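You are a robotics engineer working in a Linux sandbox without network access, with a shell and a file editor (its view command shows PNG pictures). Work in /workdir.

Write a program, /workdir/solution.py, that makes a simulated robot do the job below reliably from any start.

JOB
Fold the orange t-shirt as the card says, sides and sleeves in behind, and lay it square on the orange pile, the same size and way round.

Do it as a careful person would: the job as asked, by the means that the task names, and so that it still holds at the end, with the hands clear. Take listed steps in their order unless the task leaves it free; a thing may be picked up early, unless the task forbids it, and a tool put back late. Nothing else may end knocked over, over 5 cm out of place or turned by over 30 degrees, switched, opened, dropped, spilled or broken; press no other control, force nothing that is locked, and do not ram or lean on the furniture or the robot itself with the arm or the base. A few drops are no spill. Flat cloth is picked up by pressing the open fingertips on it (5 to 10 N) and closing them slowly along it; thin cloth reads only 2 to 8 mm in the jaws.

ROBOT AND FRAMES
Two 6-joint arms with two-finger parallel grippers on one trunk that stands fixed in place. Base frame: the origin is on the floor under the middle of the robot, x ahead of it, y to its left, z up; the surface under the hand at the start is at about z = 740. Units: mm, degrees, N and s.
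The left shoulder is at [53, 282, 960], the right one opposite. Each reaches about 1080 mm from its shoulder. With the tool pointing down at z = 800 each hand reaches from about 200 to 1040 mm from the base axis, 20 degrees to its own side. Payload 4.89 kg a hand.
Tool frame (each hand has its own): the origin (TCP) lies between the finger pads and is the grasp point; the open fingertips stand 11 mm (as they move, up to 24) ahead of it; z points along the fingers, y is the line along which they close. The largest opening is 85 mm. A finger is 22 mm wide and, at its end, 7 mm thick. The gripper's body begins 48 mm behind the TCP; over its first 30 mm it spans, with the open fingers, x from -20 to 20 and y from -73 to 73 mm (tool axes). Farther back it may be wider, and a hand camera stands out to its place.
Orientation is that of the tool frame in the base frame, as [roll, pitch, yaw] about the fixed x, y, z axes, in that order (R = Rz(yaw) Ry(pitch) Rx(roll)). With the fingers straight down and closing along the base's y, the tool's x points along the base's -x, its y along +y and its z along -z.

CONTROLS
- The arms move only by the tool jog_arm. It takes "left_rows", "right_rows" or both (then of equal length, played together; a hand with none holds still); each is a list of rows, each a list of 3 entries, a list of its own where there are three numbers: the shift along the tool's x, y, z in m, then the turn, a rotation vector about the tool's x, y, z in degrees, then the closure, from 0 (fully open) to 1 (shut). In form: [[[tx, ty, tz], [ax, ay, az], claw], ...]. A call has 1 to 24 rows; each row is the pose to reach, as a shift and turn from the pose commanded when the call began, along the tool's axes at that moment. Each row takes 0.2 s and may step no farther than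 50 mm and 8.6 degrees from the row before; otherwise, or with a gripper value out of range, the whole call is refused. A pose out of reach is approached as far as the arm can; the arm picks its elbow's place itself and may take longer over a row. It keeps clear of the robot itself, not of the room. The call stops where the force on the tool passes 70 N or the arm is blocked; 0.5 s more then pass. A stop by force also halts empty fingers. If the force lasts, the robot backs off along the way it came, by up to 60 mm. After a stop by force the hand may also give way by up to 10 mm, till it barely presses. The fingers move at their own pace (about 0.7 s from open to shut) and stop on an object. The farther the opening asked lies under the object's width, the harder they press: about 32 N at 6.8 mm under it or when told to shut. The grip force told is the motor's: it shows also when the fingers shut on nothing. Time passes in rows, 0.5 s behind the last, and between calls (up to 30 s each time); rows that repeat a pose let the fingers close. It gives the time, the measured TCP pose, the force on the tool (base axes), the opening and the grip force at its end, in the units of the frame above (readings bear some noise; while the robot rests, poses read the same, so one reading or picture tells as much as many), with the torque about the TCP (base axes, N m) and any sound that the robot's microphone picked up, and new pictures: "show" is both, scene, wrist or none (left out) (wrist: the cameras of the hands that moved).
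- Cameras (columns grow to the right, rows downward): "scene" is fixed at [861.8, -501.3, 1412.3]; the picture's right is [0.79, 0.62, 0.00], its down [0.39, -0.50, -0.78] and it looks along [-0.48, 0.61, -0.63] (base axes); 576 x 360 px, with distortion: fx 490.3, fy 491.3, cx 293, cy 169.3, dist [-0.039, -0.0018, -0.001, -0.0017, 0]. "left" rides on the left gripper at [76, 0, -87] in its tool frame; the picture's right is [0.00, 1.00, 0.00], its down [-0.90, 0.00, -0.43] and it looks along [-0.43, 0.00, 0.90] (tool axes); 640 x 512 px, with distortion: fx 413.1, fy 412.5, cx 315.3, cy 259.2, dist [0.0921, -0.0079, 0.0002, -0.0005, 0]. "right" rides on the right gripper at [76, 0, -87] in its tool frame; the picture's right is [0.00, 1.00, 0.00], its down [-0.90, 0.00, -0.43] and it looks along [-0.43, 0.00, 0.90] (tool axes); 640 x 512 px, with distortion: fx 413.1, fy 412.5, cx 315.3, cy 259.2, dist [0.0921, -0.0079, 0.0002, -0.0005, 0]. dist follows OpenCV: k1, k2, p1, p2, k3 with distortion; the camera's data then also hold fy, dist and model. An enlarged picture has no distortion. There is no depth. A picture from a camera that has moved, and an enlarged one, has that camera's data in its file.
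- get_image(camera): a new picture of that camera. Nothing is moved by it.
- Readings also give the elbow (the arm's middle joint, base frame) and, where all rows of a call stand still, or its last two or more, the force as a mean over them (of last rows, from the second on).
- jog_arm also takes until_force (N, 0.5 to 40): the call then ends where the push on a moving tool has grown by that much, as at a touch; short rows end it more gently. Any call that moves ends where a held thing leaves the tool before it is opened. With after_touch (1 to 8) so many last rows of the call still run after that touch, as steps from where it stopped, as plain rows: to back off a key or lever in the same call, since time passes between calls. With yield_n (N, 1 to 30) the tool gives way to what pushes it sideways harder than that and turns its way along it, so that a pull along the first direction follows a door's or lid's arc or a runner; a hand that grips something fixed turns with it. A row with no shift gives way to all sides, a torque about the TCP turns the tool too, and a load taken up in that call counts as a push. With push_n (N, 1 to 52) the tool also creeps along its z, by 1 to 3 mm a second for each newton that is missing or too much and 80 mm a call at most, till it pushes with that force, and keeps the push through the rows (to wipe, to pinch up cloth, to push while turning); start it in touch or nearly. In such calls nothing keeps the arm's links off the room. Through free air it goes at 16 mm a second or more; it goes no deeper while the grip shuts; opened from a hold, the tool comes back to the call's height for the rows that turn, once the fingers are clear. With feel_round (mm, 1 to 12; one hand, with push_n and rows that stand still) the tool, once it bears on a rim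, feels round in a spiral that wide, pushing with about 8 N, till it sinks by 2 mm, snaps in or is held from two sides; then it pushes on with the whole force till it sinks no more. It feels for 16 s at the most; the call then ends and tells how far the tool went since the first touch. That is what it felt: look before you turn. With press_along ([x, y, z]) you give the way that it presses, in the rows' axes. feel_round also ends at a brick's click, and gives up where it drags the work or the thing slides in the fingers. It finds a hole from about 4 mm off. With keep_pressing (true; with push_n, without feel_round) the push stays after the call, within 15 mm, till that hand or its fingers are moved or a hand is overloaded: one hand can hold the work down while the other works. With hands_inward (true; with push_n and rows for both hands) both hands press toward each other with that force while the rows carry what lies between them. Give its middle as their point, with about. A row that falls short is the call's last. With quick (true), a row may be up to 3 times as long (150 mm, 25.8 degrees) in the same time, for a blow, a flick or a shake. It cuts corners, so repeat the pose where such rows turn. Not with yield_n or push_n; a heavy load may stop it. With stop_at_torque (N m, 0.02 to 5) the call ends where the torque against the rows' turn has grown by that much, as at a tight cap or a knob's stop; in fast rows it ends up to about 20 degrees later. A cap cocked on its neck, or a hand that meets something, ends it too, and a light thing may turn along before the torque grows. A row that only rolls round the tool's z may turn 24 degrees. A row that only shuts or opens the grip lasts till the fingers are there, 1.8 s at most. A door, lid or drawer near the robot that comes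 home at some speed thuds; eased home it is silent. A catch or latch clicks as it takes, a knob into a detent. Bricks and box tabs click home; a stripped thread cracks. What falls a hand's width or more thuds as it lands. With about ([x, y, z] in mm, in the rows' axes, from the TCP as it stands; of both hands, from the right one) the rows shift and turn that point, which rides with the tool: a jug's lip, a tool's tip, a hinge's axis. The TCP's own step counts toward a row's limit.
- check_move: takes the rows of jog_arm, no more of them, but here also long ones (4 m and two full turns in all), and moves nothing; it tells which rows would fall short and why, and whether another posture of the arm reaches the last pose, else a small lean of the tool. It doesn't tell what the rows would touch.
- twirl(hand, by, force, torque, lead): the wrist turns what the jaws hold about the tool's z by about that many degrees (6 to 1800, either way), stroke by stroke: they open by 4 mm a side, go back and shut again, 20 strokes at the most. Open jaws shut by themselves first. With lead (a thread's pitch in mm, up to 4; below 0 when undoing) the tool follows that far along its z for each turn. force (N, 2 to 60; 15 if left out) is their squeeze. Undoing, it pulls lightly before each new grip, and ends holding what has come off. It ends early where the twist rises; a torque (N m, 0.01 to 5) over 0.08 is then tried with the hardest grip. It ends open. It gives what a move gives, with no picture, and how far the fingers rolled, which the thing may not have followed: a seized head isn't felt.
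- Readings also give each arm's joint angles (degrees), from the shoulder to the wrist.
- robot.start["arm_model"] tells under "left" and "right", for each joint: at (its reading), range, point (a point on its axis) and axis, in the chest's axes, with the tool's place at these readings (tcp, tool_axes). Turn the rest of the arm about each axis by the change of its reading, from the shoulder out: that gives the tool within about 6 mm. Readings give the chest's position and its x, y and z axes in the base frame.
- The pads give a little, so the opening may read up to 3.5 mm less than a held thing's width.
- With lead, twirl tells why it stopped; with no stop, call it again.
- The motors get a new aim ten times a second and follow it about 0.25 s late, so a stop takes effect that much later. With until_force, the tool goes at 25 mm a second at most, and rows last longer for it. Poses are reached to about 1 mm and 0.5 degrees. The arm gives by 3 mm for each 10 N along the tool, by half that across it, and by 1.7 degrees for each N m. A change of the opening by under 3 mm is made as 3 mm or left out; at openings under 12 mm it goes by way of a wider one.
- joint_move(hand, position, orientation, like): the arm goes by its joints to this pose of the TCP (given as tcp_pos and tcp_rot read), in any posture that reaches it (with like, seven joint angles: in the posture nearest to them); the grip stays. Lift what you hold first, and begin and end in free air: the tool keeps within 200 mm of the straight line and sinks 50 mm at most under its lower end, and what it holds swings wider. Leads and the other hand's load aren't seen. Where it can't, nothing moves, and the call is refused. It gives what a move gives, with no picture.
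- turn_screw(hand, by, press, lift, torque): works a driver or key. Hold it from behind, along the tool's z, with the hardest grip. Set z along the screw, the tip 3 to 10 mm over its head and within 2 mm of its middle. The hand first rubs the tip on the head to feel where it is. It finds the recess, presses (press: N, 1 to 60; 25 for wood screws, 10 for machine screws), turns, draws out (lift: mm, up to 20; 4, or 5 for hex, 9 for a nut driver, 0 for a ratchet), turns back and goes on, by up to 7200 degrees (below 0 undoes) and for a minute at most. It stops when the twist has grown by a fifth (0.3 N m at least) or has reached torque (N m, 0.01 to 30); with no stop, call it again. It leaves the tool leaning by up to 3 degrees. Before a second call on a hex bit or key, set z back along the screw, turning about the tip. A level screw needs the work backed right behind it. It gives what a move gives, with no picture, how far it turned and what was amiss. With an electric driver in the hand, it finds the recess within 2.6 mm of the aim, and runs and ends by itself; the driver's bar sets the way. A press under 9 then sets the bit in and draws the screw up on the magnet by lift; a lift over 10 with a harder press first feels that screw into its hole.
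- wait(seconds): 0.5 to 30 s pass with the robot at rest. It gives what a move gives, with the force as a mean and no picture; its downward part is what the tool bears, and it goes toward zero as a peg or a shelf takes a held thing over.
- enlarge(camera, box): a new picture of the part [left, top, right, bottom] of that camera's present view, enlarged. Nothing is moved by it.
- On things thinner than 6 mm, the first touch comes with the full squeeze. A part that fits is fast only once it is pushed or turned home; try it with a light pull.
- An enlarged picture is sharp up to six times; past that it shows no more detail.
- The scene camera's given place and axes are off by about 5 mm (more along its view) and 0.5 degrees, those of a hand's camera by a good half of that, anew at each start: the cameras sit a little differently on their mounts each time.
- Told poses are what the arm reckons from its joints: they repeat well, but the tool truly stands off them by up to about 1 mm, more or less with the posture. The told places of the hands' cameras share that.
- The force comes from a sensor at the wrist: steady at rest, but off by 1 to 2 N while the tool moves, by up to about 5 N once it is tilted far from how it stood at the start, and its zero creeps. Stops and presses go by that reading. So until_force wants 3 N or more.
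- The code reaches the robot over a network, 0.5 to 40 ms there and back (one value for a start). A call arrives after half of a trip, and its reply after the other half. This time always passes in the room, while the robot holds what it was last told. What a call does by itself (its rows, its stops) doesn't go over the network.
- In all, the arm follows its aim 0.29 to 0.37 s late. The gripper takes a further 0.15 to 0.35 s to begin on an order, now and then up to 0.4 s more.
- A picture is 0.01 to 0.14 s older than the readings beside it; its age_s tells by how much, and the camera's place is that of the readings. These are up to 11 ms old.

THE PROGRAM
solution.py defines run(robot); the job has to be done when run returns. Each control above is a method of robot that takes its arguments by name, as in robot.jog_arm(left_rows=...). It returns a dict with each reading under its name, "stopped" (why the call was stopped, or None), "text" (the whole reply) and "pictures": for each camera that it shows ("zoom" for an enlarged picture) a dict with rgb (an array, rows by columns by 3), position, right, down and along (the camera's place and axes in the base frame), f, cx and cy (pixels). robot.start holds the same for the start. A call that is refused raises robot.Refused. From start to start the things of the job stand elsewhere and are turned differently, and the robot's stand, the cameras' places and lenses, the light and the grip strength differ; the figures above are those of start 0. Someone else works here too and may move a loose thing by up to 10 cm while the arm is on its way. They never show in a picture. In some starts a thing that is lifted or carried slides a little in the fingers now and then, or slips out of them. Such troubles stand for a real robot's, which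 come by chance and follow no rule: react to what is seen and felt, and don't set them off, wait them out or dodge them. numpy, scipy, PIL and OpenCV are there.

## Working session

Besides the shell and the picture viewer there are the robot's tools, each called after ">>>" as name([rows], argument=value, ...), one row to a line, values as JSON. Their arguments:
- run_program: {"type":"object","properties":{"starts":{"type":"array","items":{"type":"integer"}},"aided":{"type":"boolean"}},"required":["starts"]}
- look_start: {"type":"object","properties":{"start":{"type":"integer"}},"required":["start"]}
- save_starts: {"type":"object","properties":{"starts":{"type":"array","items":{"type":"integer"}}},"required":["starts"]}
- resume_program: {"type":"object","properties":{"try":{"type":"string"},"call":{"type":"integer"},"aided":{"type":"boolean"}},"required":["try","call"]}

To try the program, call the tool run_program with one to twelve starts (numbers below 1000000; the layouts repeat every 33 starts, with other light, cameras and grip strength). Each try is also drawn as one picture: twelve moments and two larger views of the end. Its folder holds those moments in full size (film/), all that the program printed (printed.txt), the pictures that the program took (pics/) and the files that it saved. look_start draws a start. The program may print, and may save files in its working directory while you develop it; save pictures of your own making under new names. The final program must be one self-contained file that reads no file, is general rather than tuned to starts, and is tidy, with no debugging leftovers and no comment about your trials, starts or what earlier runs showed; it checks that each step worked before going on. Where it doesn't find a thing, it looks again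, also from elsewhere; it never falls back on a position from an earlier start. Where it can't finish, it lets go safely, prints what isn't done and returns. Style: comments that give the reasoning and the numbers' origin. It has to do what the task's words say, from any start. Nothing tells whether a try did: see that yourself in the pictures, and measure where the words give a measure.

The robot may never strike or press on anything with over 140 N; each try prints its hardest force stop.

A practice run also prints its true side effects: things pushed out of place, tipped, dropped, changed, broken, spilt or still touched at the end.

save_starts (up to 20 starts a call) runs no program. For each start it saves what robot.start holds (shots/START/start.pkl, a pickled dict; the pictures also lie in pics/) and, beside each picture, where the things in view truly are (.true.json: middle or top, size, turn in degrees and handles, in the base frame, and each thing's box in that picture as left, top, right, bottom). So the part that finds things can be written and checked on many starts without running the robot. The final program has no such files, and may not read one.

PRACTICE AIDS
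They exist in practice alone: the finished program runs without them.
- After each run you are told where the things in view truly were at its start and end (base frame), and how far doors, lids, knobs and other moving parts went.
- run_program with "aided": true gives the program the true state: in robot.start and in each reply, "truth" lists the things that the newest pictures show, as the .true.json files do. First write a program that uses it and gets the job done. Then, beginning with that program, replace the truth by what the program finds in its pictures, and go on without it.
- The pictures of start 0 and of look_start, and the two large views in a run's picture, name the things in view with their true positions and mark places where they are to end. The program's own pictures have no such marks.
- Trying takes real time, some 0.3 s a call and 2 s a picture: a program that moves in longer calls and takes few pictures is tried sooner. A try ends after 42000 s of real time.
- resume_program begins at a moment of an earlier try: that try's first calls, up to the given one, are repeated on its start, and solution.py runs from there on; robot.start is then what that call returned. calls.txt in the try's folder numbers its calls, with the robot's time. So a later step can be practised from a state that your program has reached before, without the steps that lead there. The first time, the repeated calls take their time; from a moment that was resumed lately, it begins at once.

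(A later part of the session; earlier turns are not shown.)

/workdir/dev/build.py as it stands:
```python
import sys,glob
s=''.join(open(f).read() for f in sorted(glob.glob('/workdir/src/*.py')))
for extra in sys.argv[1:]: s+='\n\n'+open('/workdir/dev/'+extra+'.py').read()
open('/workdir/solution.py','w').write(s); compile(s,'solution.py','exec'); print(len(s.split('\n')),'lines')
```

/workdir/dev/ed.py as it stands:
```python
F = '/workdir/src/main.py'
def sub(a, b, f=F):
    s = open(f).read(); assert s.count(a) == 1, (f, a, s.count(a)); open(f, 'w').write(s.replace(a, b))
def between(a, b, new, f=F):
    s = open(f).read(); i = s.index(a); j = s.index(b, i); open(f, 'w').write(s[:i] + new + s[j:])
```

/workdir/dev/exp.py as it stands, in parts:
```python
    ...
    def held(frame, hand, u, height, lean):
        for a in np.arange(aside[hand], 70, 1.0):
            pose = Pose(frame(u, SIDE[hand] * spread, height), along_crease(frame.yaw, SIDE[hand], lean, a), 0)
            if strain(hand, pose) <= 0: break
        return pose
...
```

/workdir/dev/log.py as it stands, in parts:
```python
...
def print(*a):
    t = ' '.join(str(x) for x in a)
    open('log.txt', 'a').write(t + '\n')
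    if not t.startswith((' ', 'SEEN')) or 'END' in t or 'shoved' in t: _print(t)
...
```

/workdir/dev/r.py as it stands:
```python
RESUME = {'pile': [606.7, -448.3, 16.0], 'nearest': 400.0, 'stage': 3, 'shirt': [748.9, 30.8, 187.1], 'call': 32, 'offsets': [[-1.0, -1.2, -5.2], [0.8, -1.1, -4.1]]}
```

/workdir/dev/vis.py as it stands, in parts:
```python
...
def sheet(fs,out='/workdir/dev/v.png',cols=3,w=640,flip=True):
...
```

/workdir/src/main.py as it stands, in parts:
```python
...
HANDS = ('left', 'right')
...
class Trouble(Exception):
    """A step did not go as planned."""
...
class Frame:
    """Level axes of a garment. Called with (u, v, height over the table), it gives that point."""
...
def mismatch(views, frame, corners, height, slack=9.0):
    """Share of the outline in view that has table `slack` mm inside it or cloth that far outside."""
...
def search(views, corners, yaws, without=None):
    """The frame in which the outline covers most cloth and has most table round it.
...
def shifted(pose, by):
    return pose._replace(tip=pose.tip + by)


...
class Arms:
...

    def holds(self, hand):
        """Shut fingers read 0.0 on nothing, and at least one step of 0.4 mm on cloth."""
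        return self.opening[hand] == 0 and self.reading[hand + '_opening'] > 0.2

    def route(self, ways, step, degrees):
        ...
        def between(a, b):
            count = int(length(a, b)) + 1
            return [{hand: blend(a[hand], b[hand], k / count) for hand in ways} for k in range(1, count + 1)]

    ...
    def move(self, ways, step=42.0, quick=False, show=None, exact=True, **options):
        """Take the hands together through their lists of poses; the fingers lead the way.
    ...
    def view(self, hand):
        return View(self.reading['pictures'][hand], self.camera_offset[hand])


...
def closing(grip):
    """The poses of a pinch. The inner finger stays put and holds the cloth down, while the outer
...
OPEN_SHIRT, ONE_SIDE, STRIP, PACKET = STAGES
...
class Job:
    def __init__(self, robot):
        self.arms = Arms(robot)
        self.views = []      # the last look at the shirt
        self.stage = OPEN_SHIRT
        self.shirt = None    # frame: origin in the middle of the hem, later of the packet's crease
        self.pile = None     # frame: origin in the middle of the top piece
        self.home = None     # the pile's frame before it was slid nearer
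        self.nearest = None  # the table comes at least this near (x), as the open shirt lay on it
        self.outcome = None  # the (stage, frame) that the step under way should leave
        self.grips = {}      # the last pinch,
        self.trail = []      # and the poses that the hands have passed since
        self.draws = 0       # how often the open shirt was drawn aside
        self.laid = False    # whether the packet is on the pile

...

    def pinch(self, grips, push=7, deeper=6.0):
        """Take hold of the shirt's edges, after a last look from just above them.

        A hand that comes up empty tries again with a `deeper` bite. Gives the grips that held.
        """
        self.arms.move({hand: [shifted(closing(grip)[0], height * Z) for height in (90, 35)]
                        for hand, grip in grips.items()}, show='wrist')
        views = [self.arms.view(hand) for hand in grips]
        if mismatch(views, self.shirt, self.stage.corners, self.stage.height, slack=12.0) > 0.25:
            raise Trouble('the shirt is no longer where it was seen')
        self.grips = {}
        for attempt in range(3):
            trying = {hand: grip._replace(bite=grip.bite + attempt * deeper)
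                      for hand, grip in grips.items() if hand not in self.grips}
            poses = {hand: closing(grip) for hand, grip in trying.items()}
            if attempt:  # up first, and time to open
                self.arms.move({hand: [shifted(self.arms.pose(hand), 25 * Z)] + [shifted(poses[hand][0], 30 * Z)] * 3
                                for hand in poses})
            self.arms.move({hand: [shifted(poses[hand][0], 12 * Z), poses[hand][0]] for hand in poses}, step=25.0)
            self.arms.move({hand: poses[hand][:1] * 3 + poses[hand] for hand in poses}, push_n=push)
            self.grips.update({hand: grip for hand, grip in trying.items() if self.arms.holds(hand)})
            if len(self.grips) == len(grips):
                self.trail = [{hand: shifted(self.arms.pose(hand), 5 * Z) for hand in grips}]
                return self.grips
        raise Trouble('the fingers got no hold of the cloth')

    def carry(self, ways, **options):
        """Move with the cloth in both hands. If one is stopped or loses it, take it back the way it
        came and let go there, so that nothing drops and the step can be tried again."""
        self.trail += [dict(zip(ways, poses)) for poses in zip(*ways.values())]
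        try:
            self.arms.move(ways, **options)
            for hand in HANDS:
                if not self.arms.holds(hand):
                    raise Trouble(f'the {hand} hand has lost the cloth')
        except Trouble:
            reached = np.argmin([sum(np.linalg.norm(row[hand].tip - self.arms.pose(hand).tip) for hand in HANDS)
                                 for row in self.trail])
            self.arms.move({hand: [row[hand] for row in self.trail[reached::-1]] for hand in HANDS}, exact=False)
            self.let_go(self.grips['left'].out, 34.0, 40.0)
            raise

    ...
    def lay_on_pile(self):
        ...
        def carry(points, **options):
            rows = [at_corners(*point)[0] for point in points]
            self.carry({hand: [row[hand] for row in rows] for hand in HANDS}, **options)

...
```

>>> resume_program(try="074_start16515", call=14, aided=true)

```text
start 16515: the program ran to its end; ended at 37 s after 3 calls; force stops 0; side effects: promo tee is still touched; picture: runs/075_start16515/film.png
truly, at the start (base frame, mm): orange t-shirt middle [585.0, 43.0, 742.0], its own corners (two of the hem, then the upper outer ends) [[381.0, -156.0, 742.0], [331.0, 173.0, 742.0], [661.0, 309.0, 743.0], [736.0, -190.0, 743.0]], the middle of its top edge [786.0, 73.0, 742.0], 100% lying open; folded orange t-shirt middle [557.0, -437.0, 792.0], turned -85.0 degrees; folded orange t-shirt middle [564.0, -427.0, 771.0], turned -84.0 degrees; folded orange t-shirt middle [560.0, -436.0, 750.0], turned -86.0 degrees
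truly, at the end (base frame, mm): orange t-shirt middle [588.0, 9.0, 744.0], its own corners (two of the hem, then the upper outer ends) [[380.0, -135.0, 741.0], [364.0, 19.0, 757.0], [711.0, -5.0, 751.0], [732.0, -174.0, 741.0]], the middle of its top edge [782.0, 74.0, 742.0], 77% lying open; folded orange t-shirt middle [564.0, -427.0, 771.0], turned -84.0 degrees; folded orange t-shirt middle [557.0, -437.0, 792.0], turned -85.0 degrees; folded orange t-shirt middle [560.0, -436.0, 750.0], turned -86.0 degrees
time_s: 36.5
left_tcp_pos: [391.7, -133.9, 765.7]
left_tcp_rot: [175.2, 0.1, -173.4]
left_wrist_force: [-0.9, -2.3, 7.0]
left_mean force: [-0.66, -2.41, 7.25]
left_ft_torque: [-0.02, -0.06, 0.0]
left_opening: 0.8
left_grasp_force: 39.4
left_joint angles: [48.2, 39.5, 0.0, 94.9, 130.5, 92.8, 54.9]
left_elbow: [235.1, 214.0, 1287.8]
right_tcp_pos: [721.5, -176.3, 765.8]
right_tcp_rot: [175.2, 0.3, -173.3]
right_wrist_force: [0.3, -1.6, 6.5]
right_mean force: [0.1, -1.59, 6.49]
right_ft_torque: [-0.07, -0.03, -0.01]
right_opening: 1.9
right_grasp_force: 40.6
right_joint angles: [7.6, 43.7, 0.0, 88.0, 132.1, 85.2, 0.8]
right_elbow: [350.0, -374.0, 1267.0]
left joints allow a turn about the tool's z of: [230.0, -120.0]
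right joints allow a turn about the tool's z of: [170.0, -170.0]
chest position: [-0.3, -0.1, 959.9]
chest axes: [[1.0, 0.0, 0.0002], [0.0, 1.0, 0.0], [-0.0002, 0.0, 1.0]]
left [[380.0, -135.0, 741.0], [364.0, 19.0, 757.0], [711.0, -5.0, 751.0], [732.0, -174.0, 741.0]] [[739.0, -167.0, 743.0], [767.0, 155.0, 745.0], [342.0, 91.0, 746.0], [373.0, -137.0, 741.0]] 762.0
right [[380.0, -135.0, 741.0], [364.0, 19.0, 757.0], [711.0, -5.0, 751.0], [732.0, -174.0, 741.0]] [[739.0, -167.0, 743.0], [767.0, 155.0, 745.0], [342.0, 91.0, 746.0], [373.0, -137.0, 741.0]] 762.0
scene [[380.0, -135.0, 741.0], [364.0, 19.0, 757.0], [711.0, -5.0, 751.0], [732.0, -174.0, 741.0]] [[739.0, -167.0, 743.0], [767.0, 155.0, 745.0], [342.0, 91.0, 746.0], [373.0, -137.0, 741.0]] 762.0
```

>>> resume_program(try="074_start16515", call=15, aided=true)

```text
start 16515: the program ran to its end; ended at 40 s after 3 calls; force stops 0; side effects: promo tee is still touched; picture: runs/076_start16515/film.png
truly, at the start (base frame, mm): orange t-shirt middle [585.0, 43.0, 742.0], its own corners (two of the hem, then the upper outer ends) [[381.0, -156.0, 742.0], [331.0, 173.0, 742.0], [661.0, 309.0, 743.0], [736.0, -190.0, 743.0]], the middle of its top edge [786.0, 73.0, 742.0], 100% lying open; folded orange t-shirt middle [557.0, -437.0, 792.0], turned -85.0 degrees; folded orange t-shirt middle [564.0, -427.0, 771.0], turned -84.0 degrees; folded orange t-shirt middle [560.0, -436.0, 750.0], turned -86.0 degrees
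truly, at the end (base frame, mm): orange t-shirt middle [584.0, 44.0, 747.0], its own corners (two of the hem, then the upper outer ends) [[362.0, -8.0, 750.0], [363.0, 19.0, 757.0], [705.0, -2.0, 754.0], [698.0, 121.0, 749.0]], the middle of its top edge [781.0, 73.0, 742.0], 50% lying open
time_s: 40.3
left_tcp_pos: [374.4, 13.3, 773.8]
left_tcp_rot: [-155.3, -0.2, -173.5]
left_wrist_force: [0.0, -1.8, 0.0]
left_ft_torque: [0.22, -0.01, 0.03]
left_opening: 0.0
left_grasp_force: 37.7
left_joint angles: [27.1, 26.3, 0.0, 135.2, 175.6, 69.6, 36.2]
left_elbow: [224.2, 328.1, 1340.9]
right_tcp_pos: [685.9, 126.2, 773.3]
right_tcp_rot: [-165.2, -0.2, -173.5]
right_wrist_force: [-1.0, 0.0, 0.6]
right_ft_torque: [0.01, -0.15, 0.03]
right_opening: 1.9
right_grasp_force: 41.0
right_joint angles: [35.6, 65.0, 0.0, 42.7, 100.2, 102.8, 29.9]
right_elbow: [369.0, -190.0, 1139.9]
left joints allow a turn about the tool's z of: [210.0, -130.0]
right joints allow a turn about the tool's z of: [140.0, -200.0]
chest position: [-0.1, -0.1, 959.9]
chest axes: [[1.0, 0.0001, 0.0], [-0.0001, 1.0, 0.0], [0.0, 0.0, 1.0]]
left [[362.0, -8.0, 750.0], [363.0, 19.0, 757.0], [705.0, -2.0, 754.0], [698.0, 121.0, 749.0]] [[786.0, -16.0, 750.0], [768.0, 154.0, 745.0], [342.0, 92.0, 744.0], [367.0, -70.0, 746.0]] 762.0
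right [[362.0, -8.0, 750.0], [363.0, 19.0, 757.0], [705.0, -2.0, 754.0], [698.0, 121.0, 749.0]] [[786.0, -16.0, 750.0], [768.0, 154.0, 745.0], [342.0, 92.0, 744.0], [367.0, -70.0, 746.0]] 762.0
scene [[362.0, -8.0, 750.0], [363.0, 19.0, 757.0], [705.0, -2.0, 754.0], [698.0, 121.0, 749.0]] [[786.0, -16.0, 750.0], [768.0, 154.0, 745.0], [342.0, 92.0, 744.0], [367.0, -70.0, 746.0]] 762.0
```

```bash
cd /workdir && python3 dev/build.py && python3 - <<'E'
import sys,glob; sys.path.insert(0,'dev')
from vis import *
fs=['runs/074_start16515/pics/015_left.png','runs/074_start16515/pics/015_right.png','runs/074_start16515/pics/026_left.png']
for r in ('075','076'):
    g=sorted(glob.glob(f'runs/{r}*/pics/*.png')); print(g); fs+=g[-3:]
sheet(fs,cols=3,w=530)
E
```

```text
1043 lines
['runs/075_start16515/pics/020_left.png', 'runs/075_start16515/pics/021_right.png', 'runs/075_start16515/pics/022_scene.png']
['runs/076_start16515/pics/023_left.png', 'runs/076_start16515/pics/024_right.png', 'runs/076_start16515/pics/025_scene.png']
```

View /workdir/dev/v.png

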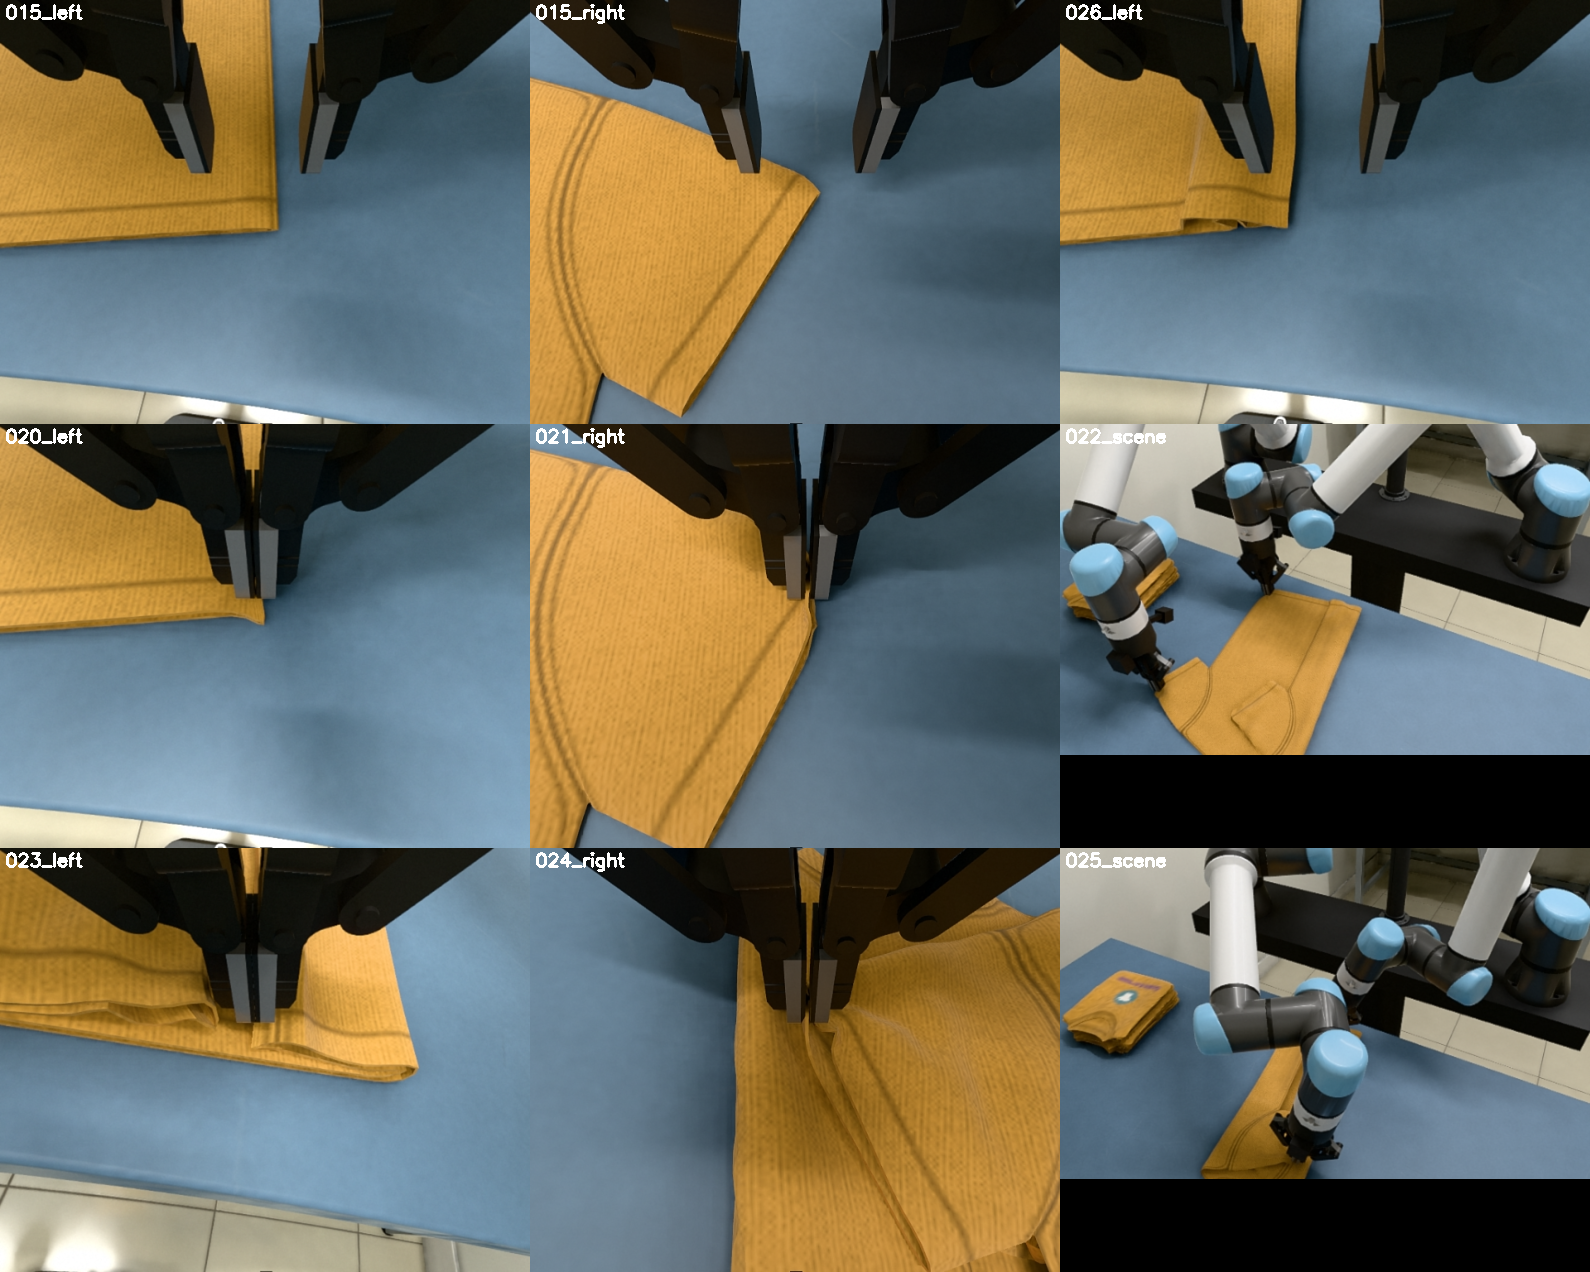

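```bash
cd /workdir && python3 - <<'E'
import glob,re,os,collections,numpy as np
S=collections.defaultdict(list)
for d in sorted(glob.glob('runs/0[3-7]*')):
    f=d+'/log.txt' if os.path.exists(d+'/log.txt') else d+'/printed.txt'
    if not os.path.exists(f): continue
    st=None; last=None; ref=None
    for l in open(f):
        m=re.match(r'SEEN (.*?) \[.*?\] (\S+)',l)
        if m: st=m[1]+(' turned' if abs(float(m[2]))>100 else '')
        m=re.search(r'refit (\[.*\])',l)
        if m: ref=m[1]
        m=re.search(r'(pinched|holds) .*l: w (\S+) g (\S+) F (\[.*?\]) r: w (\S+) g (\S+) F (\[.*?\])',l)
        if m and st:
            if m[1]=='pinched': last=m
            elif last:
                for h,i in (('l',2),('r',5)):
                    if float(last[i])<50: S[st,h].append((float(last[i]),float(m[i]),eval(last[i+2])[2],d[5:]))
                last=None
for k,v in S.items():
    v.sort(); print(k,len(v),'hist',sorted(collections.Counter(round(round(a/0.39)*0.4,1) for a,*_ in v).items())); print('    low',v[:4],' lowest end',sorted(b for a,b,*_ in v)[:4])
E
```

```text
('open shirt', 'l') 73 hist [(1.6, 22), (2.0, 37), (2.4, 11), (2.8, 3)]
    low [(1.5, 1.5, 5.8, '039_start56'), (1.5, 1.5, 7.1, '034_start2'), (1.5, 1.5, 7.3, '041_start59'), (1.5, 1.5, 7.6, '045_start146')]  lowest end [0.0, 1.4, 1.5, 1.5]
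('open shirt', 'r') 73 hist [(1.6, 11), (2.0, 42), (2.4, 16), (2.8, 3), (4.4, 1)]
    low [(1.4, 1.4, 7.4, '045_start133'), (1.5, 1.5, 6.3, '034_start2'), (1.6, 1.6, 6.0, '057_start169'), (1.6, 1.6, 7.5, '039_start73')]  lowest end [1.4, 1.5, 1.6, 1.6]
('shirt with one side folded', 'l') 65 hist [(0.8, 1), (1.2, 4), (1.6, 13), (2.0, 35), (2.4, 9), (2.8, 1), (3.2, 1), (4.8, 1)]
    low [(0.9, 0.4, 7.8, '045_start144'), (1.1, 0.8, 6.6, '060_start190'), (1.2, 1.2, 7.9, '060_start182'), (1.2, 1.2, 8.2, '059_start165')]  lowest end [0.0, 0.4, 0.8, 0.8]
('shirt with one side folded', 'r') 65 hist [(1.6, 11), (2.0, 42), (2.4, 11), (2.8, 1)]
    low [(1.5, 1.5, 5.5, '045_start148'), (1.5, 1.5, 6.4, '049_start153'), (1.5, 1.5, 7.4, '039_start41'), (1.5, 1.5, 7.7, '049_start152')]  lowest end [1.4, 1.5, 1.5, 1.5]
('shirt with both sides folded', 'l') 64 hist [(3.2, 30), (3.6, 8), (4.0, 2), (4.4, 2), (4.8, 1), (5.2, 3), (5.6, 3), (6.0, 5), (6.4, 2), (6.8, 5), (7.2, 1), (7.6, 1), (8.0, 1)]
    low [(3.0, 3.0, 6.0, '049_start153'), (3.1, 3.1, 6.2, '038_start8'), (3.1, 3.1, 6.3, '059_start190'), (3.1, 3.1, 6.4, '049_start161')]  lowest end [2.7, 2.8, 2.8, 2.9]
('shirt with both sides folded', 'r') 64 hist [(2.8, 2), (3.2, 21), (3.6, 13), (4.0, 2), (4.4, 3), (4.8, 1), (5.2, 3), (5.6, 2), (6.0, 5), (6.4, 1), (6.8, 5), (7.2, 2), (7.6, 2), (8.0, 1), (8.8, 1)]
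    low [(2.8, 2.8, 6.3, '041_start32'), (2.9, 2.9, 7.8, '060_start173'), (3.0, 3.0, 7.0, '039_start41'), (3.1, 3.1, 6.5, '059_start173')]  lowest end [0.0, 2.7, 2.8, 2.8]
('folded packet', 'l') 63 hist [(4.4, 2), (4.8, 3), (5.2, 1), (5.6, 6), (6.0, 5), (6.4, 13), (6.8, 16), (7.2, 6), (7.6, 8), (8.4, 1), (8.8, 1), (9.2, 1)]
    low [(4.4, 3.6, 5.9, '060_start182'), (4.4, 4.0, 6.6, '045_start141'), (4.8, 4.0, 6.7, '039_start50'), (4.8, 4.0, 7.2, '060_start173')]  lowest end [3.6, 3.6, 3.8, 3.8]
('folded packet turned', 'l') 64 hist [(5.2, 1), (5.6, 1), (6.0, 1), (6.4, 5), (6.8, 21), (7.2, 16), (7.6, 13), (8.0, 1), (8.4, 1), (8.8, 3), (9.2, 1)]
    low [(5.1, 4.4, 10.0, '041_start5'), (5.5, 5.3, 10.1, '045_start144'), (6.0, 6.0, 9.1, '045_start146'), (6.3, 5.1, 9.2, '045_start148')]  lowest end [4.4, 4.7, 5.0, 5.1]
('folded packet turned', 'r') 64 hist [(6.0, 1), (6.4, 3), (6.8, 5), (7.2, 14), (7.6, 18), (8.0, 9), (8.4, 9), (8.8, 5)]
    low [(6.0, 5.7, 8.3, '045_start148'), (6.2, 5.9, 9.0, '045_start136'), (6.4, 5.9, 9.2, '045_start144'), (6.4, 6.0, 8.6, '045_start146')]  lowest end [0.0, 5.7, 5.9, 5.9]
```

```bash
cd /workdir && python3 - <<'E'
import glob,re,os,collections,numpy as np
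S=collections.defaultdict(list)
for d in sorted(glob.glob('runs/0[3-7]*')):
    f=d+'/log.txt' if os.path.exists(d+'/log.txt') else d+'/printed.txt'
    if not os.path.exists(f): continue
    st=own=None
    for l in open(f):
        m=re.match(r'SEEN (.*?) \[(.*?)\] (\S+)',l)
        if m: st=m[1]; fr=[float(x) for x in m[2].split()]+[float(m[3])]; own=None
        m=re.search(r'seen truth own (\[\[.*?\]\])',l)
        if m: own=eval(m[1])
        m=re.search(r'(pinched) .*l: w (\S+) g (\S+) F (\[.*?\]) r: w (\S+) g (\S+) F (\[.*?\])',l)
        if m and own:
            if st=='shirt with one side folded': S[2].append((float(m[2]),-own[0][1],own[0][0],float(m[3]),*eval(m[4]),*fr))
            if st=='open shirt': S[1].append((float(m[5]),own[1][1],own[1][0],float(m[6]),*eval(m[7]),*fr))
np.set_printoptions(suppress=True,precision=2,linewidth=150)
for k in (1,2):
    A=np.array(sorted(S[k])); A=A[A[:,0]<4]; print('side',k,'cols: w v u grip Fx Fy Fz x y yaw'); print('mean',A.mean(0)); print('corr',np.corrcoef(A.T)[0]); print(A[:8])
E
```

```text
side 1 cols: w v u grip Fx Fy Fz x y yaw
mean [  2.05 165.26   0.25  28.93  -0.23   2.15   6.91 411.28   9.7    0.07]
corr [ 1.   -0.17  0.27 -0.47 -0.15  0.09 -0.17  0.01 -0.2  -0.08]
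[[  1.4 166.    0.   24.5  -0.2   2.2   7.4 431.1  16.1  -2.6]
 [  1.5 164.   -4.   31.2  -1.    2.4   6.3 393.8  23.1  11. ]
 [  1.6 165.   -1.   28.8   0.1   2.8   7.9 521.2  84.2   7.4]
 [  1.6 165.   -1.   31.6   0.9   1.2   7.6 432.1  16.8  -2.9]
 [  1.6 165.    0.   24.9  -0.6   2.6   8.  415.8 -22.4  -5.7]
 [  1.6 165.    0.   31.4  -1.7   1.4   8.2 381.9 -21.1  18.1]
 [  1.6 165.    0.   32.6  -1.1   2.    8.1 381.9 -21.1  18.1]
 [  1.6 167.    0.   27.4   0.4   2.2   6.  468.2  84.2   1.9]]
side 2 cols: w v u grip Fx Fy Fz x y yaw
mean [  1.9  166.53   0.02  29.07  -0.02  -1.98   7.16 407.14  17.02   0.38]
corr [ 1.    0.15  0.01  0.03 -0.07  0.03 -0.21 -0.03 -0.01 -0.  ]
[[  0.9 165.    0.   37.2   0.7  -1.8   7.8 410.2  -4.5   9.5]
 [  1.1 166.    3.   14.3  -0.1  -2.6   6.6 516.5  86.5   7.2]
 [  1.2 165.    0.   34.7   0.8  -1.7   7.9 374.5 -39.2  -1.6]
 [  1.2 167.   -1.   32.9  -1.1  -2.2   8.2 430.   64.8 -10.7]
 [  1.3 167.    1.   38.8  -0.2  -1.6   7.7 388.5 -36.4   3.2]
 [  1.4 166.   -1.   36.2   0.4  -2.1   6.5 286.7 -49.9  -2.1]
 [  1.5 166.   -1.   26.9  -0.1  -2.4   7.  417.1 -65.5   1.6]
 [  1.5 166.    1.   28.8   0.9  -3.    7.  331.8  85.4  11.3]]
```

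```bash
cd /workdir && cp src/main.py dev/main_074.bak && PYTHONPATH=dev python3 - <<'E'
from ed import *
sub('''    def holds(self, hand):
        """Shut fingers read 0.0 on nothing, and at least one step of 0.4 mm on cloth."""
        return self.opening[hand] == 0 and self.reading[hand + '_opening'] > 0.2
''','''    def holds(self, hand, least=0.2):
        """Shut fingers read 0.0 on nothing, and at least one step of 0.4 mm on cloth."""
        return self.opening[hand] == 0 and self.reading[hand + '_opening'] > least
''')
between('    def pinch(self, grips', '        self.grips = {}\n        for attempt', '''    def check_unmoved(self, views):
        """A last look from just above the shirt. If that does not fit, the whole shirt needs a new
        look; if it is then found where it was, the misfit is only a wrinkle."""
        corners = self.shirt(*OPEN_SHIRT.corners.T)
        confirmed = self.doubted is not None and np.abs(corners - self.doubted).max() < 10
        if not confirmed and mismatch(views, self.shirt, self.stage.corners, self.stage.height, slack=12.0) > 0.25:
            self.doubted = corners
            raise Trouble('it is no longer where it was seen')

    def pinch(self, grips, push=7, deeper=12.0):
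        """Take hold of the shirt's edges, and give the grips that held.

        Under a third of the expected thickness, the fingers have only the very edge, which would
        slip out. That hand tries again with a `deeper` bite, as it has pushed the edge inward.
        """
        self.arms.move({hand: [shifted(closing(grip)[0], height * Z) for height in (90, 35)]
                        for hand, grip in grips.items()}, show='wrist')
        self.check_unmoved([self.arms.view(hand) for hand in grips])
''')
sub('''            self.grips.update({hand: grip for hand, grip in trying.items() if self.arms.holds(hand)})
''','''            self.grips |= {hand: grip for hand, grip in trying.items() if self.arms.holds(hand, grip.thickness / 3)}
''')
between('    def carry(self, ways', '        except Trouble:\n            reached', '''    def carry(self, ways, hanging=False, **options):
        """Move with the cloth in both hands. If a hand is stopped, or loses the `hanging` packet, take
        the cloth back the way it came and let go there, so that nothing drops.

        In a fold on the table one hand can take the flap over alone; the next look tells if it has.
        """
        self.trail += [dict(zip(ways, poses)) for poses in zip(*ways.values())]
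        try:
            self.arms.move(ways, **options)
            for hand in HANDS:
                if not self.arms.holds(hand):
                    print(f'The cloth has slipped out of the {hand} hand.')
                    if hanging:
                        raise Trouble('it cannot be laid down with one hand')
''')
sub('''            self.carry({hand: [row[hand] for row in rows] for hand in HANDS}, **options)''','''            self.carry({hand: [row[hand] for row in rows] for hand in HANDS}, hanging=True, **options)''')
sub('''        self.grips = {}      # the last pinch,''','''        self.doubted = None  # where the shirt was taken to be when a close look did not fit
        self.grips = {}      # the last pinch,''')
E
awk 'length>120{print FILENAME": "FNR}' src/main.py; python3 dev/build.py log
```

```text
1147 lines
```

>>> run_program(starts=[16515], aided=true)

```text
start 16515: the program ran to its end; ended at 174 s after 64 calls; force stops 0; side effects: none; picture: runs/077_start16515/film.png
truly, at the start (base frame, mm): orange t-shirt middle [585.0, 43.0, 742.0], its own corners (two of the hem, then the upper outer ends) [[381.0, -156.0, 742.0], [331.0, 173.0, 742.0], [661.0, 309.0, 743.0], [736.0, -190.0, 743.0]], the middle of its top edge [786.0, 73.0, 742.0], 100% lying open; folded orange t-shirt middle [557.0, -437.0, 792.0], turned -85.0 degrees; folded orange t-shirt middle [564.0, -427.0, 771.0], turned -84.0 degrees; folded orange t-shirt middle [560.0, -436.0, 750.0], turned -86.0 degrees
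truly, at the end (base frame, mm): orange t-shirt middle [548.0, -436.0, 813.0], its own corners (two of the hem, then the upper outer ends) [[637.0, -398.0, 807.0], [640.0, -461.0, 807.0], [600.0, -381.0, 818.0], [607.0, -485.0, 812.0]], the middle of its top edge [666.0, -422.0, 804.0], 28% lying open; folded orange t-shirt middle [557.0, -437.0, 792.0], turned -85.0 degrees; folded orange t-shirt middle [564.0, -427.0, 771.0], turned -84.0 degrees; folded orange t-shirt middle [560.0, -436.0, 750.0], turned -86.0 degrees
The shirt is folded; it lies 2 mm off the middle of the pile and juts out by 4 mm.
      END truth own [[83, 32, 67], [81, -31, 67], [48, 52, 78], [46, -52, 72]] neck [110, 5, 64] corners [[99, -92, 67], [106, 87, 72], [-109, 80, 69], [-111, -80, 82]] top 90.0
```

```bash
cd /workdir && cut -c1-260 runs/077_start16515/log.txt | grep -v mismatch | sed -n 5,26p
```

```text
SEEN open shirt [356.    9.2] 8.5 t 8.7 call 4 edges  [-1,-1,-1,-2,-1] [0,0,0,0,0] [2,2,1,2,1] [1,2,3,2,1] [None,1,1,1,1] [-1,-1,-1,-1,-1] [0,0,0,0,0]
      seen truth own [[0, -167, 2], [-1, 166, 2], [346, 252, 3], [347, -253, 3]] neck [435, 0, 2] corners [[347, -253, 3], [346, 252, 3], [-1, 166, 2], [0, -167, 2]] top 9.0
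   offsets [[-5.3, 0.9, 4.1], [4.0, -1.3, -1.2]]
      print True [ 556.5 -437.2    5. ] err [-0.5 -0.1 -0. ]
   room 0.0
   pinched t 19.9 call 8 l: w 1.6 g 40.8 F [-0.1, 2.4, 7.7] r: w 1.9 g 40.7 F [-0.4, 2.9, 8.0]
   holds t 23.8 call 9 l: w 1.6 g 40.6 F [-0.4, 1.5, -0.2] r: w 1.9 g 40.7 F [0.6, -0.3, 0.0]
SEEN shirt with one side folded [354.2  12.3] 8.2 t 27.9 call 11 edges  [0,-1,-2,-1,0] [0,2,2,2,1] [0,0,0,0,0] [-1,-1,-1,-1,-1] [0,0,0,0,0]
      seen truth own [[1, -167, 2], [10, 1, 18], [352, -62, 11], [348, -253, 3]] neck [433, 1, 2] corners [[348, -253, 3], [426, 88, 11], [1, 77, 10], [1, -167, 2]] top 20.0
   pinched t 36.9 call 14 l: w 1.9 g 40.1 F [0.0, -2.4, 7.1] r: w 1.9 g 40.9 F [0.2, -2.2, 6.5]
   holds t 40.7 call 15 l: w 1.9 g 40.8 F [0.4, -1.8, -0.4] r: w 1.6 g 40.9 F [-1.3, 0.5, -0.1]
SEEN shirt with both sides folded [353.   13.2] 8.4 t 44.8 call 17 edges  [1,-1,0,0,0] [0,0,1,2,-1] [-1,-1,-1,-1,-1]
      seen truth own [[10, -7, 19], [8, 16, 18], [350, -59, 11], [350, 65, 14]] neck [433, -4, 2] corners [[430, -86, 3], [426, 87, 7], [2, 81, 5], [1, -73, 2]] top 23.0
   pinched t 53.1 call 20 l: w 4.8 g 4.2 F [-2.2, -0.6, 6.1] r: w 5.1 g 5.7 F [-2.3, 0.4, 6.6]
   holds t 57.8 call 21 l: w 3.2 g 40.9 F [-1.1, -0.9, 0.3] r: w 3.2 g 41.1 F [-1.0, 1.4, 1.1]
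SEEN folded packet [574.3  42.9] 9.6 t 62.1 call 23 edges  [2,2,0,0,-1] [0,0,1,2,3] [-1,-1,-1,-2,-2]
      seen truth own [[199, -9, 3], [203, 8, 4], [130, -58, 10], [134, 65, 9]] neck [213, -4, 2] corners [[208, -87, 2], [208, 87, 4], [4, 83, 11], [3, -84, 11]] top 31.0
   packet [575.8  43.1] 9.6 length 218.2
      packet truth own [[197, -9, 3], [201, 8, 4], [128, -58, 10], [133, 65, 9]] neck [211, -4, 2] corners [[207, -87, 2], [207, 87, 4], [2, 83, 11], [1, -84, 11]] top 31.0
   pinched t 72.9 call 27 l: w 6.1 g 27.1 F [-1.3, -0.1, 7.4] r: w 85.1 g 0.1 F [-0.7, 0.7, -0.1]
   holds t 82.1 call 29 l: w 4.5 g 40.5 F [-1.1, 0.6, 0.9] r: w 85.1 g 0.1 F [-0.5, 0.4, -0.1]
SEEN folded packet [674.9  23.9] 187.4 t 86.4 call 31 edges  [0,-1,-1,0,0] [0,-1,-1,-1,-1] [-1,2,4,2,0]
```

```bash
cd /workdir && cat > dev/skip.py <<'E'
def _resume_survey(self):
    self.pile = Frame((556.5, -437.2), 5.0); self.nearest = 331.0
    self.stage = ONE_SIDE; self.shirt = Frame((354.2, 12.3), 8.2)
    self.arms.camera_offset = dict(zip(HANDS, np.array([[-5.3, 0.9, 4.1], [4.0, -1.3, -1.2]])))
    self.arms.opening = dict.fromkeys(HANDS, 0); n = [SKIP]
    def nomove(*a, **k):
        n[0] -= 1
        if not n[0]: del self.arms.move, self.arms.view, self.check_unmoved
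    self.arms.move = nomove; self.arms.view = self.check_unmoved = lambda *a: None
Job.survey = _resume_survey
E
echo "SKIP = 3" > dev/r.py; python3 dev/build.py log r skip
```

```text
1162 lines
```

>>> resume_program(try="074_start16515", call=14, aided=true)

```text
start 16515: the program ran to its end; ended at 178 s after 53 calls; force stops 0; side effects: none; picture: runs/078_start16515/film.png
truly, at the start (base frame, mm): orange t-shirt middle [585.0, 43.0, 742.0], its own corners (two of the hem, then the upper outer ends) [[381.0, -156.0, 742.0], [331.0, 173.0, 742.0], [661.0, 309.0, 743.0], [736.0, -190.0, 743.0]], the middle of its top edge [786.0, 73.0, 742.0], 100% lying open; folded orange t-shirt middle [557.0, -437.0, 792.0], turned -85.0 degrees; folded orange t-shirt middle [564.0, -427.0, 771.0], turned -84.0 degrees; folded orange t-shirt middle [560.0, -436.0, 750.0], turned -86.0 degrees
truly, at the end (base frame, mm): orange t-shirt middle [553.0, -439.0, 814.0], its own corners (two of the hem, then the upper outer ends) [[641.0, -412.0, 812.0], [644.0, -463.0, 807.0], [597.0, -377.0, 821.0], [609.0, -491.0, 813.0]], the middle of its top edge [671.0, -432.0, 803.0], 28% lying open; folded orange t-shirt middle [557.0, -437.0, 792.0], turned -85.0 degrees; folded orange t-shirt middle [564.0, -427.0, 771.0], turned -84.0 degrees; folded orange t-shirt middle [560.0, -436.0, 750.0], turned -86.0 degrees
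The shirt is folded; it lies 3 mm off the middle of the pile and juts out by 1 mm.
      END truth own [[86, 18, 72], [84, -33, 67], [45, 56, 81], [47, -58, 73]] neck [114, -5, 63] corners [[101, -92, 66], [110, 86, 65], [-101, 84, 80], [-110, -78, 81]] top 89.0
```

```bash
cd /workdir && echo "SKIP = 4" > dev/r.py; python3 dev/build.py log r skip
```

```text
1162 lines
```

>>> resume_program(try="074_start16515", call=15, aided=true)

```text
start 16515: the program ran to its end; ended at 61 s after 12 calls; force stops 0; side effects: none; picture: runs/079_start16515/film.png
truly, at the start (base frame, mm): orange t-shirt middle [585.0, 43.0, 742.0], its own corners (two of the hem, then the upper outer ends) [[381.0, -156.0, 742.0], [331.0, 173.0, 742.0], [661.0, 309.0, 743.0], [736.0, -190.0, 743.0]], the middle of its top edge [786.0, 73.0, 742.0], 100% lying open; folded orange t-shirt middle [557.0, -437.0, 792.0], turned -85.0 degrees; folded orange t-shirt middle [564.0, -427.0, 771.0], turned -84.0 degrees; folded orange t-shirt middle [560.0, -436.0, 750.0], turned -86.0 degrees
truly, at the end (base frame, mm): orange t-shirt middle [584.0, 45.0, 747.0], its own corners (two of the hem, then the upper outer ends) [[364.0, -37.0, 758.0], [366.0, 17.0, 755.0], [706.0, 8.0, 751.0], [694.0, 118.0, 753.0]], the middle of its top edge [780.0, 73.0, 742.0], 51% lying open; folded orange t-shirt middle [557.0, -437.0, 792.0], turned -85.0 degrees; folded orange t-shirt middle [564.0, -427.0, 771.0], turned -84.0 degrees; folded orange t-shirt middle [560.0, -436.0, 750.0], turned -86.0 degrees
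!! left hand out of reach, approached as far as the arm can: row 6 (row 6: the arm would meet the other arm; short by 18.0 mm and 3.0 degrees)
Trouble with the shirt with one side folded: a pose was out of reach
!! left hand out of reach, approached as far as the arm can: row 5 (row 5: the arm would meet the other arm; short by 19.0 mm and 0.0 degrees)
!! left hand out of reach, approached as far as the arm can: row 2 (row 2: the arm would meet the other arm; short by 24.0 mm and 1.0 degrees)
NOT RECOGNISED
Not done: the shirt is not neatly on its pile (the shirt with one side folded has lost its shape).
      END truth own [[-157, 415, 18], [-151, 469, 15], [187, 430, 11], [185, 541, 13]] neck [267, 489, 2] corners [[268, 406, 3], [257, 580, 6], [-169, 540, 3], [-144, 363, 4]] top 23.0
```

```bash
cd /workdir && python3 dev/build.py; for r in 078 079; do cut -c1-260 runs/${r}_start16515/log.txt | grep -v mismatch | head -5; done; python3 dev/stereo.py 077 078 079
```

```text
1057 lines
   pinched t 43.4 call 3 l: w 2.4 g 41.4 F [-0.1, -1.2, 7.9] r: w 1.9 g 41.1 F [-0.2, -1.2, 6.5]
   holds t 47.3 call 4 l: w 2.4 g 41.3 F [0.3, -1.4, -0.1] r: w 1.9 g 40.8 F [-1.0, 0.8, 0.7]
SEEN shirt with both sides folded [352.8  10.6] 8.5 t 51.4 call 6 edges  [0,-2,-2,-1,-2] [-1,-2,-1,0,-4] [-2,-2,-1,-1,-1]
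      seen truth own [[12, -8, 10], [9, 10, 18], [349, -65, 10], [354, 61, 14]] neck [433, -2, 2] corners [[426, -90, 9], [426, 86, 11], [1, 80, 2], [2, -74, 5]] top 29.0
   pinched t 59.8 call 9 l: w 2.9 g 41.3 F [-2.4, -0.4, 8.3] r: w 3.2 g 40.4 F [-2.8, 0.5, 6.2]
!! left hand out of reach, approached as far as the arm can: row 6 (row 6: the arm would meet the other arm; short by 18.0 mm and 3.0 degrees)
Trouble with the shirt with one side folded: a pose was out of reach
!! left hand out of reach, approached as far as the arm can: row 5 (row 5: the arm would meet the other arm; short by 19.0 mm and 0.0 degrees)
!! left hand out of reach, approached as far as the arm can: row 2 (row 2: the arm would meet the other arm; short by 24.0 mm and 1.0 degrees)
NOT RECOGNISED
077_start16515 z | len 231 wid 185 med 178 low 164 out 3/3 yaw -0.1 v0 1 | u -118..112 v -91..93 out L3 R3 fill 0.91 median 84 p90 87 max 89
078_start16515 z | len 228 wid 182 med 174 low 165 out 4/5 yaw -1.6 v0 -1 | u -115..112 v -93..88 out L2 R6 fill 0.91 median 84 p90 87 max 89
079_start16515 z | len 202 wid 168 med 164 low 155 out 2/2 yaw 1.7 v0 2 | u -110..91 v -81..87 out L4 R2 fill 0.92 median 56 p90 60 max 64
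```

View /workdir/dev/v.png

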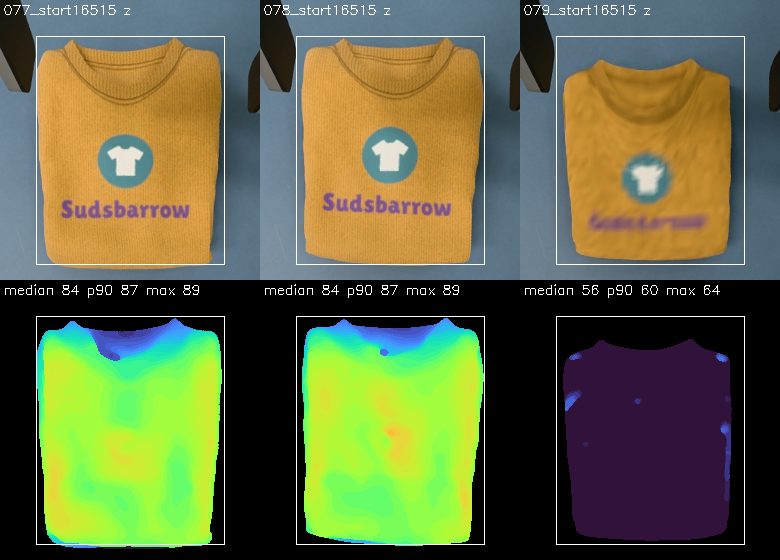

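```bash
cd /workdir && cat > dev/skip2.py <<'E'
def _resume_survey(self):
    self.pile = Frame((556.5, -437.2), 5.0); self.nearest = 331.0
    self.stage = ONE_SIDE; self.shirt = Frame((354.2, 12.3), 8.2)
    self.arms.camera_offset = dict(zip(HANDS, np.array([[-5.3, 0.9, 4.1], [4.0, -1.3, -1.2]])))
    self.arms.opening = dict.fromkeys(HANDS, 0)
    def nomove(*a, **k): del self.arms.move
    def nopinch(grips): del self.pinch; self.grips = grips; return grips
    self.arms.move = nomove; self.pinch = nopinch
Job.survey = _resume_survey
E
python3 dev/build.py log skip2
```

```text
1158 lines
```

>>> resume_program(try="074_start16515", call=15, aided=true)

```text
start 16515: the program ran to its end; ended at 172 s after 49 calls; force stops 0; side effects: none; picture: runs/080_start16515/film.png
truly, at the start (base frame, mm): orange t-shirt middle [585.0, 43.0, 742.0], its own corners (two of the hem, then the upper outer ends) [[381.0, -156.0, 742.0], [331.0, 173.0, 742.0], [661.0, 309.0, 743.0], [736.0, -190.0, 743.0]], the middle of its top edge [786.0, 73.0, 742.0], 100% lying open; folded orange t-shirt middle [557.0, -437.0, 792.0], turned -85.0 degrees; folded orange t-shirt middle [564.0, -427.0, 771.0], turned -84.0 degrees; folded orange t-shirt middle [560.0, -436.0, 750.0], turned -86.0 degrees
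truly, at the end (base frame, mm): orange t-shirt middle [550.0, -438.0, 813.0], its own corners (two of the hem, then the upper outer ends) [[634.0, -395.0, 810.0], [643.0, -468.0, 808.0], [593.0, -380.0, 822.0], [602.0, -486.0, 812.0]], the middle of its top edge [667.0, -427.0, 804.0], 28% lying open; folded orange t-shirt middle [557.0, -437.0, 792.0], turned -85.0 degrees; folded orange t-shirt middle [564.0, -427.0, 771.0], turned -84.0 degrees; folded orange t-shirt middle [560.0, -436.0, 750.0], turned -86.0 degrees
The cloth has slipped out of the left hand.
The shirt is folded; it lies 2 mm off the middle of the pile and juts out by 3 mm.
      END truth own [[80, 35, 70], [83, -38, 68], [41, 54, 82], [41, -53, 72]] neck [110, 0, 64] corners [[104, -88, 69], [102, 90, 68], [-109, 81, 79], [-109, -79, 67]] top 90.0
```

```bash
cd /workdir && cut -c1-260 runs/080_start16515/log.txt | grep -v mismatch | head -8; python3 dev/build.py log slip
```

```text
The cloth has slipped out of the left hand.
   holds t 40.3 call 0 l: w 0.0 g 37.7 F [0.0, -1.8, 0.0] r: w 1.9 g 41.0 F [-1.0, 0.0, 0.6]
SEEN shirt with both sides folded [352.9  10.3] 8.7 t 44.4 call 2 edges  [3,1,0,0,-2] [0,-1,0,2,4] [-1,-1,-1,-2,-2]
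      seen truth own [[8, -16, 14], [10, 15, 17], [347, -62, 13], [353, 62, 12]] neck [433, -2, 2] corners [[424, -90, 10], [427, 86, 11], [3, 83, 2], [2, -82, 5]] top 24.0
   pinched t 52.8 call 5 l: w 3.2 g 40.6 F [-1.0, 0.2, 6.0] r: w 3.2 g 40.9 F [-0.9, 0.7, 6.9]
   holds t 57.5 call 6 l: w 3.2 g 40.7 F [-1.0, -1.2, 0.3] r: w 3.2 g 40.8 F [-2.1, 1.4, 3.8]
SEEN folded packet [582.7  35. ] 12.0 t 61.8 call 8 edges  [4,2,0,-1,-2] [-1,-1,0,1,3] [-4,-1,0,0,-1]
      seen truth own [[198, -20, 4], [197, 22, 5], [124, -61, 10], [129, 63, 10]] neck [207, -2, 2] corners [[196, -92, 8], [203, 88, 7], [2, 83, 15], [6, -83, 16]] top 37.0
1164 lines
```

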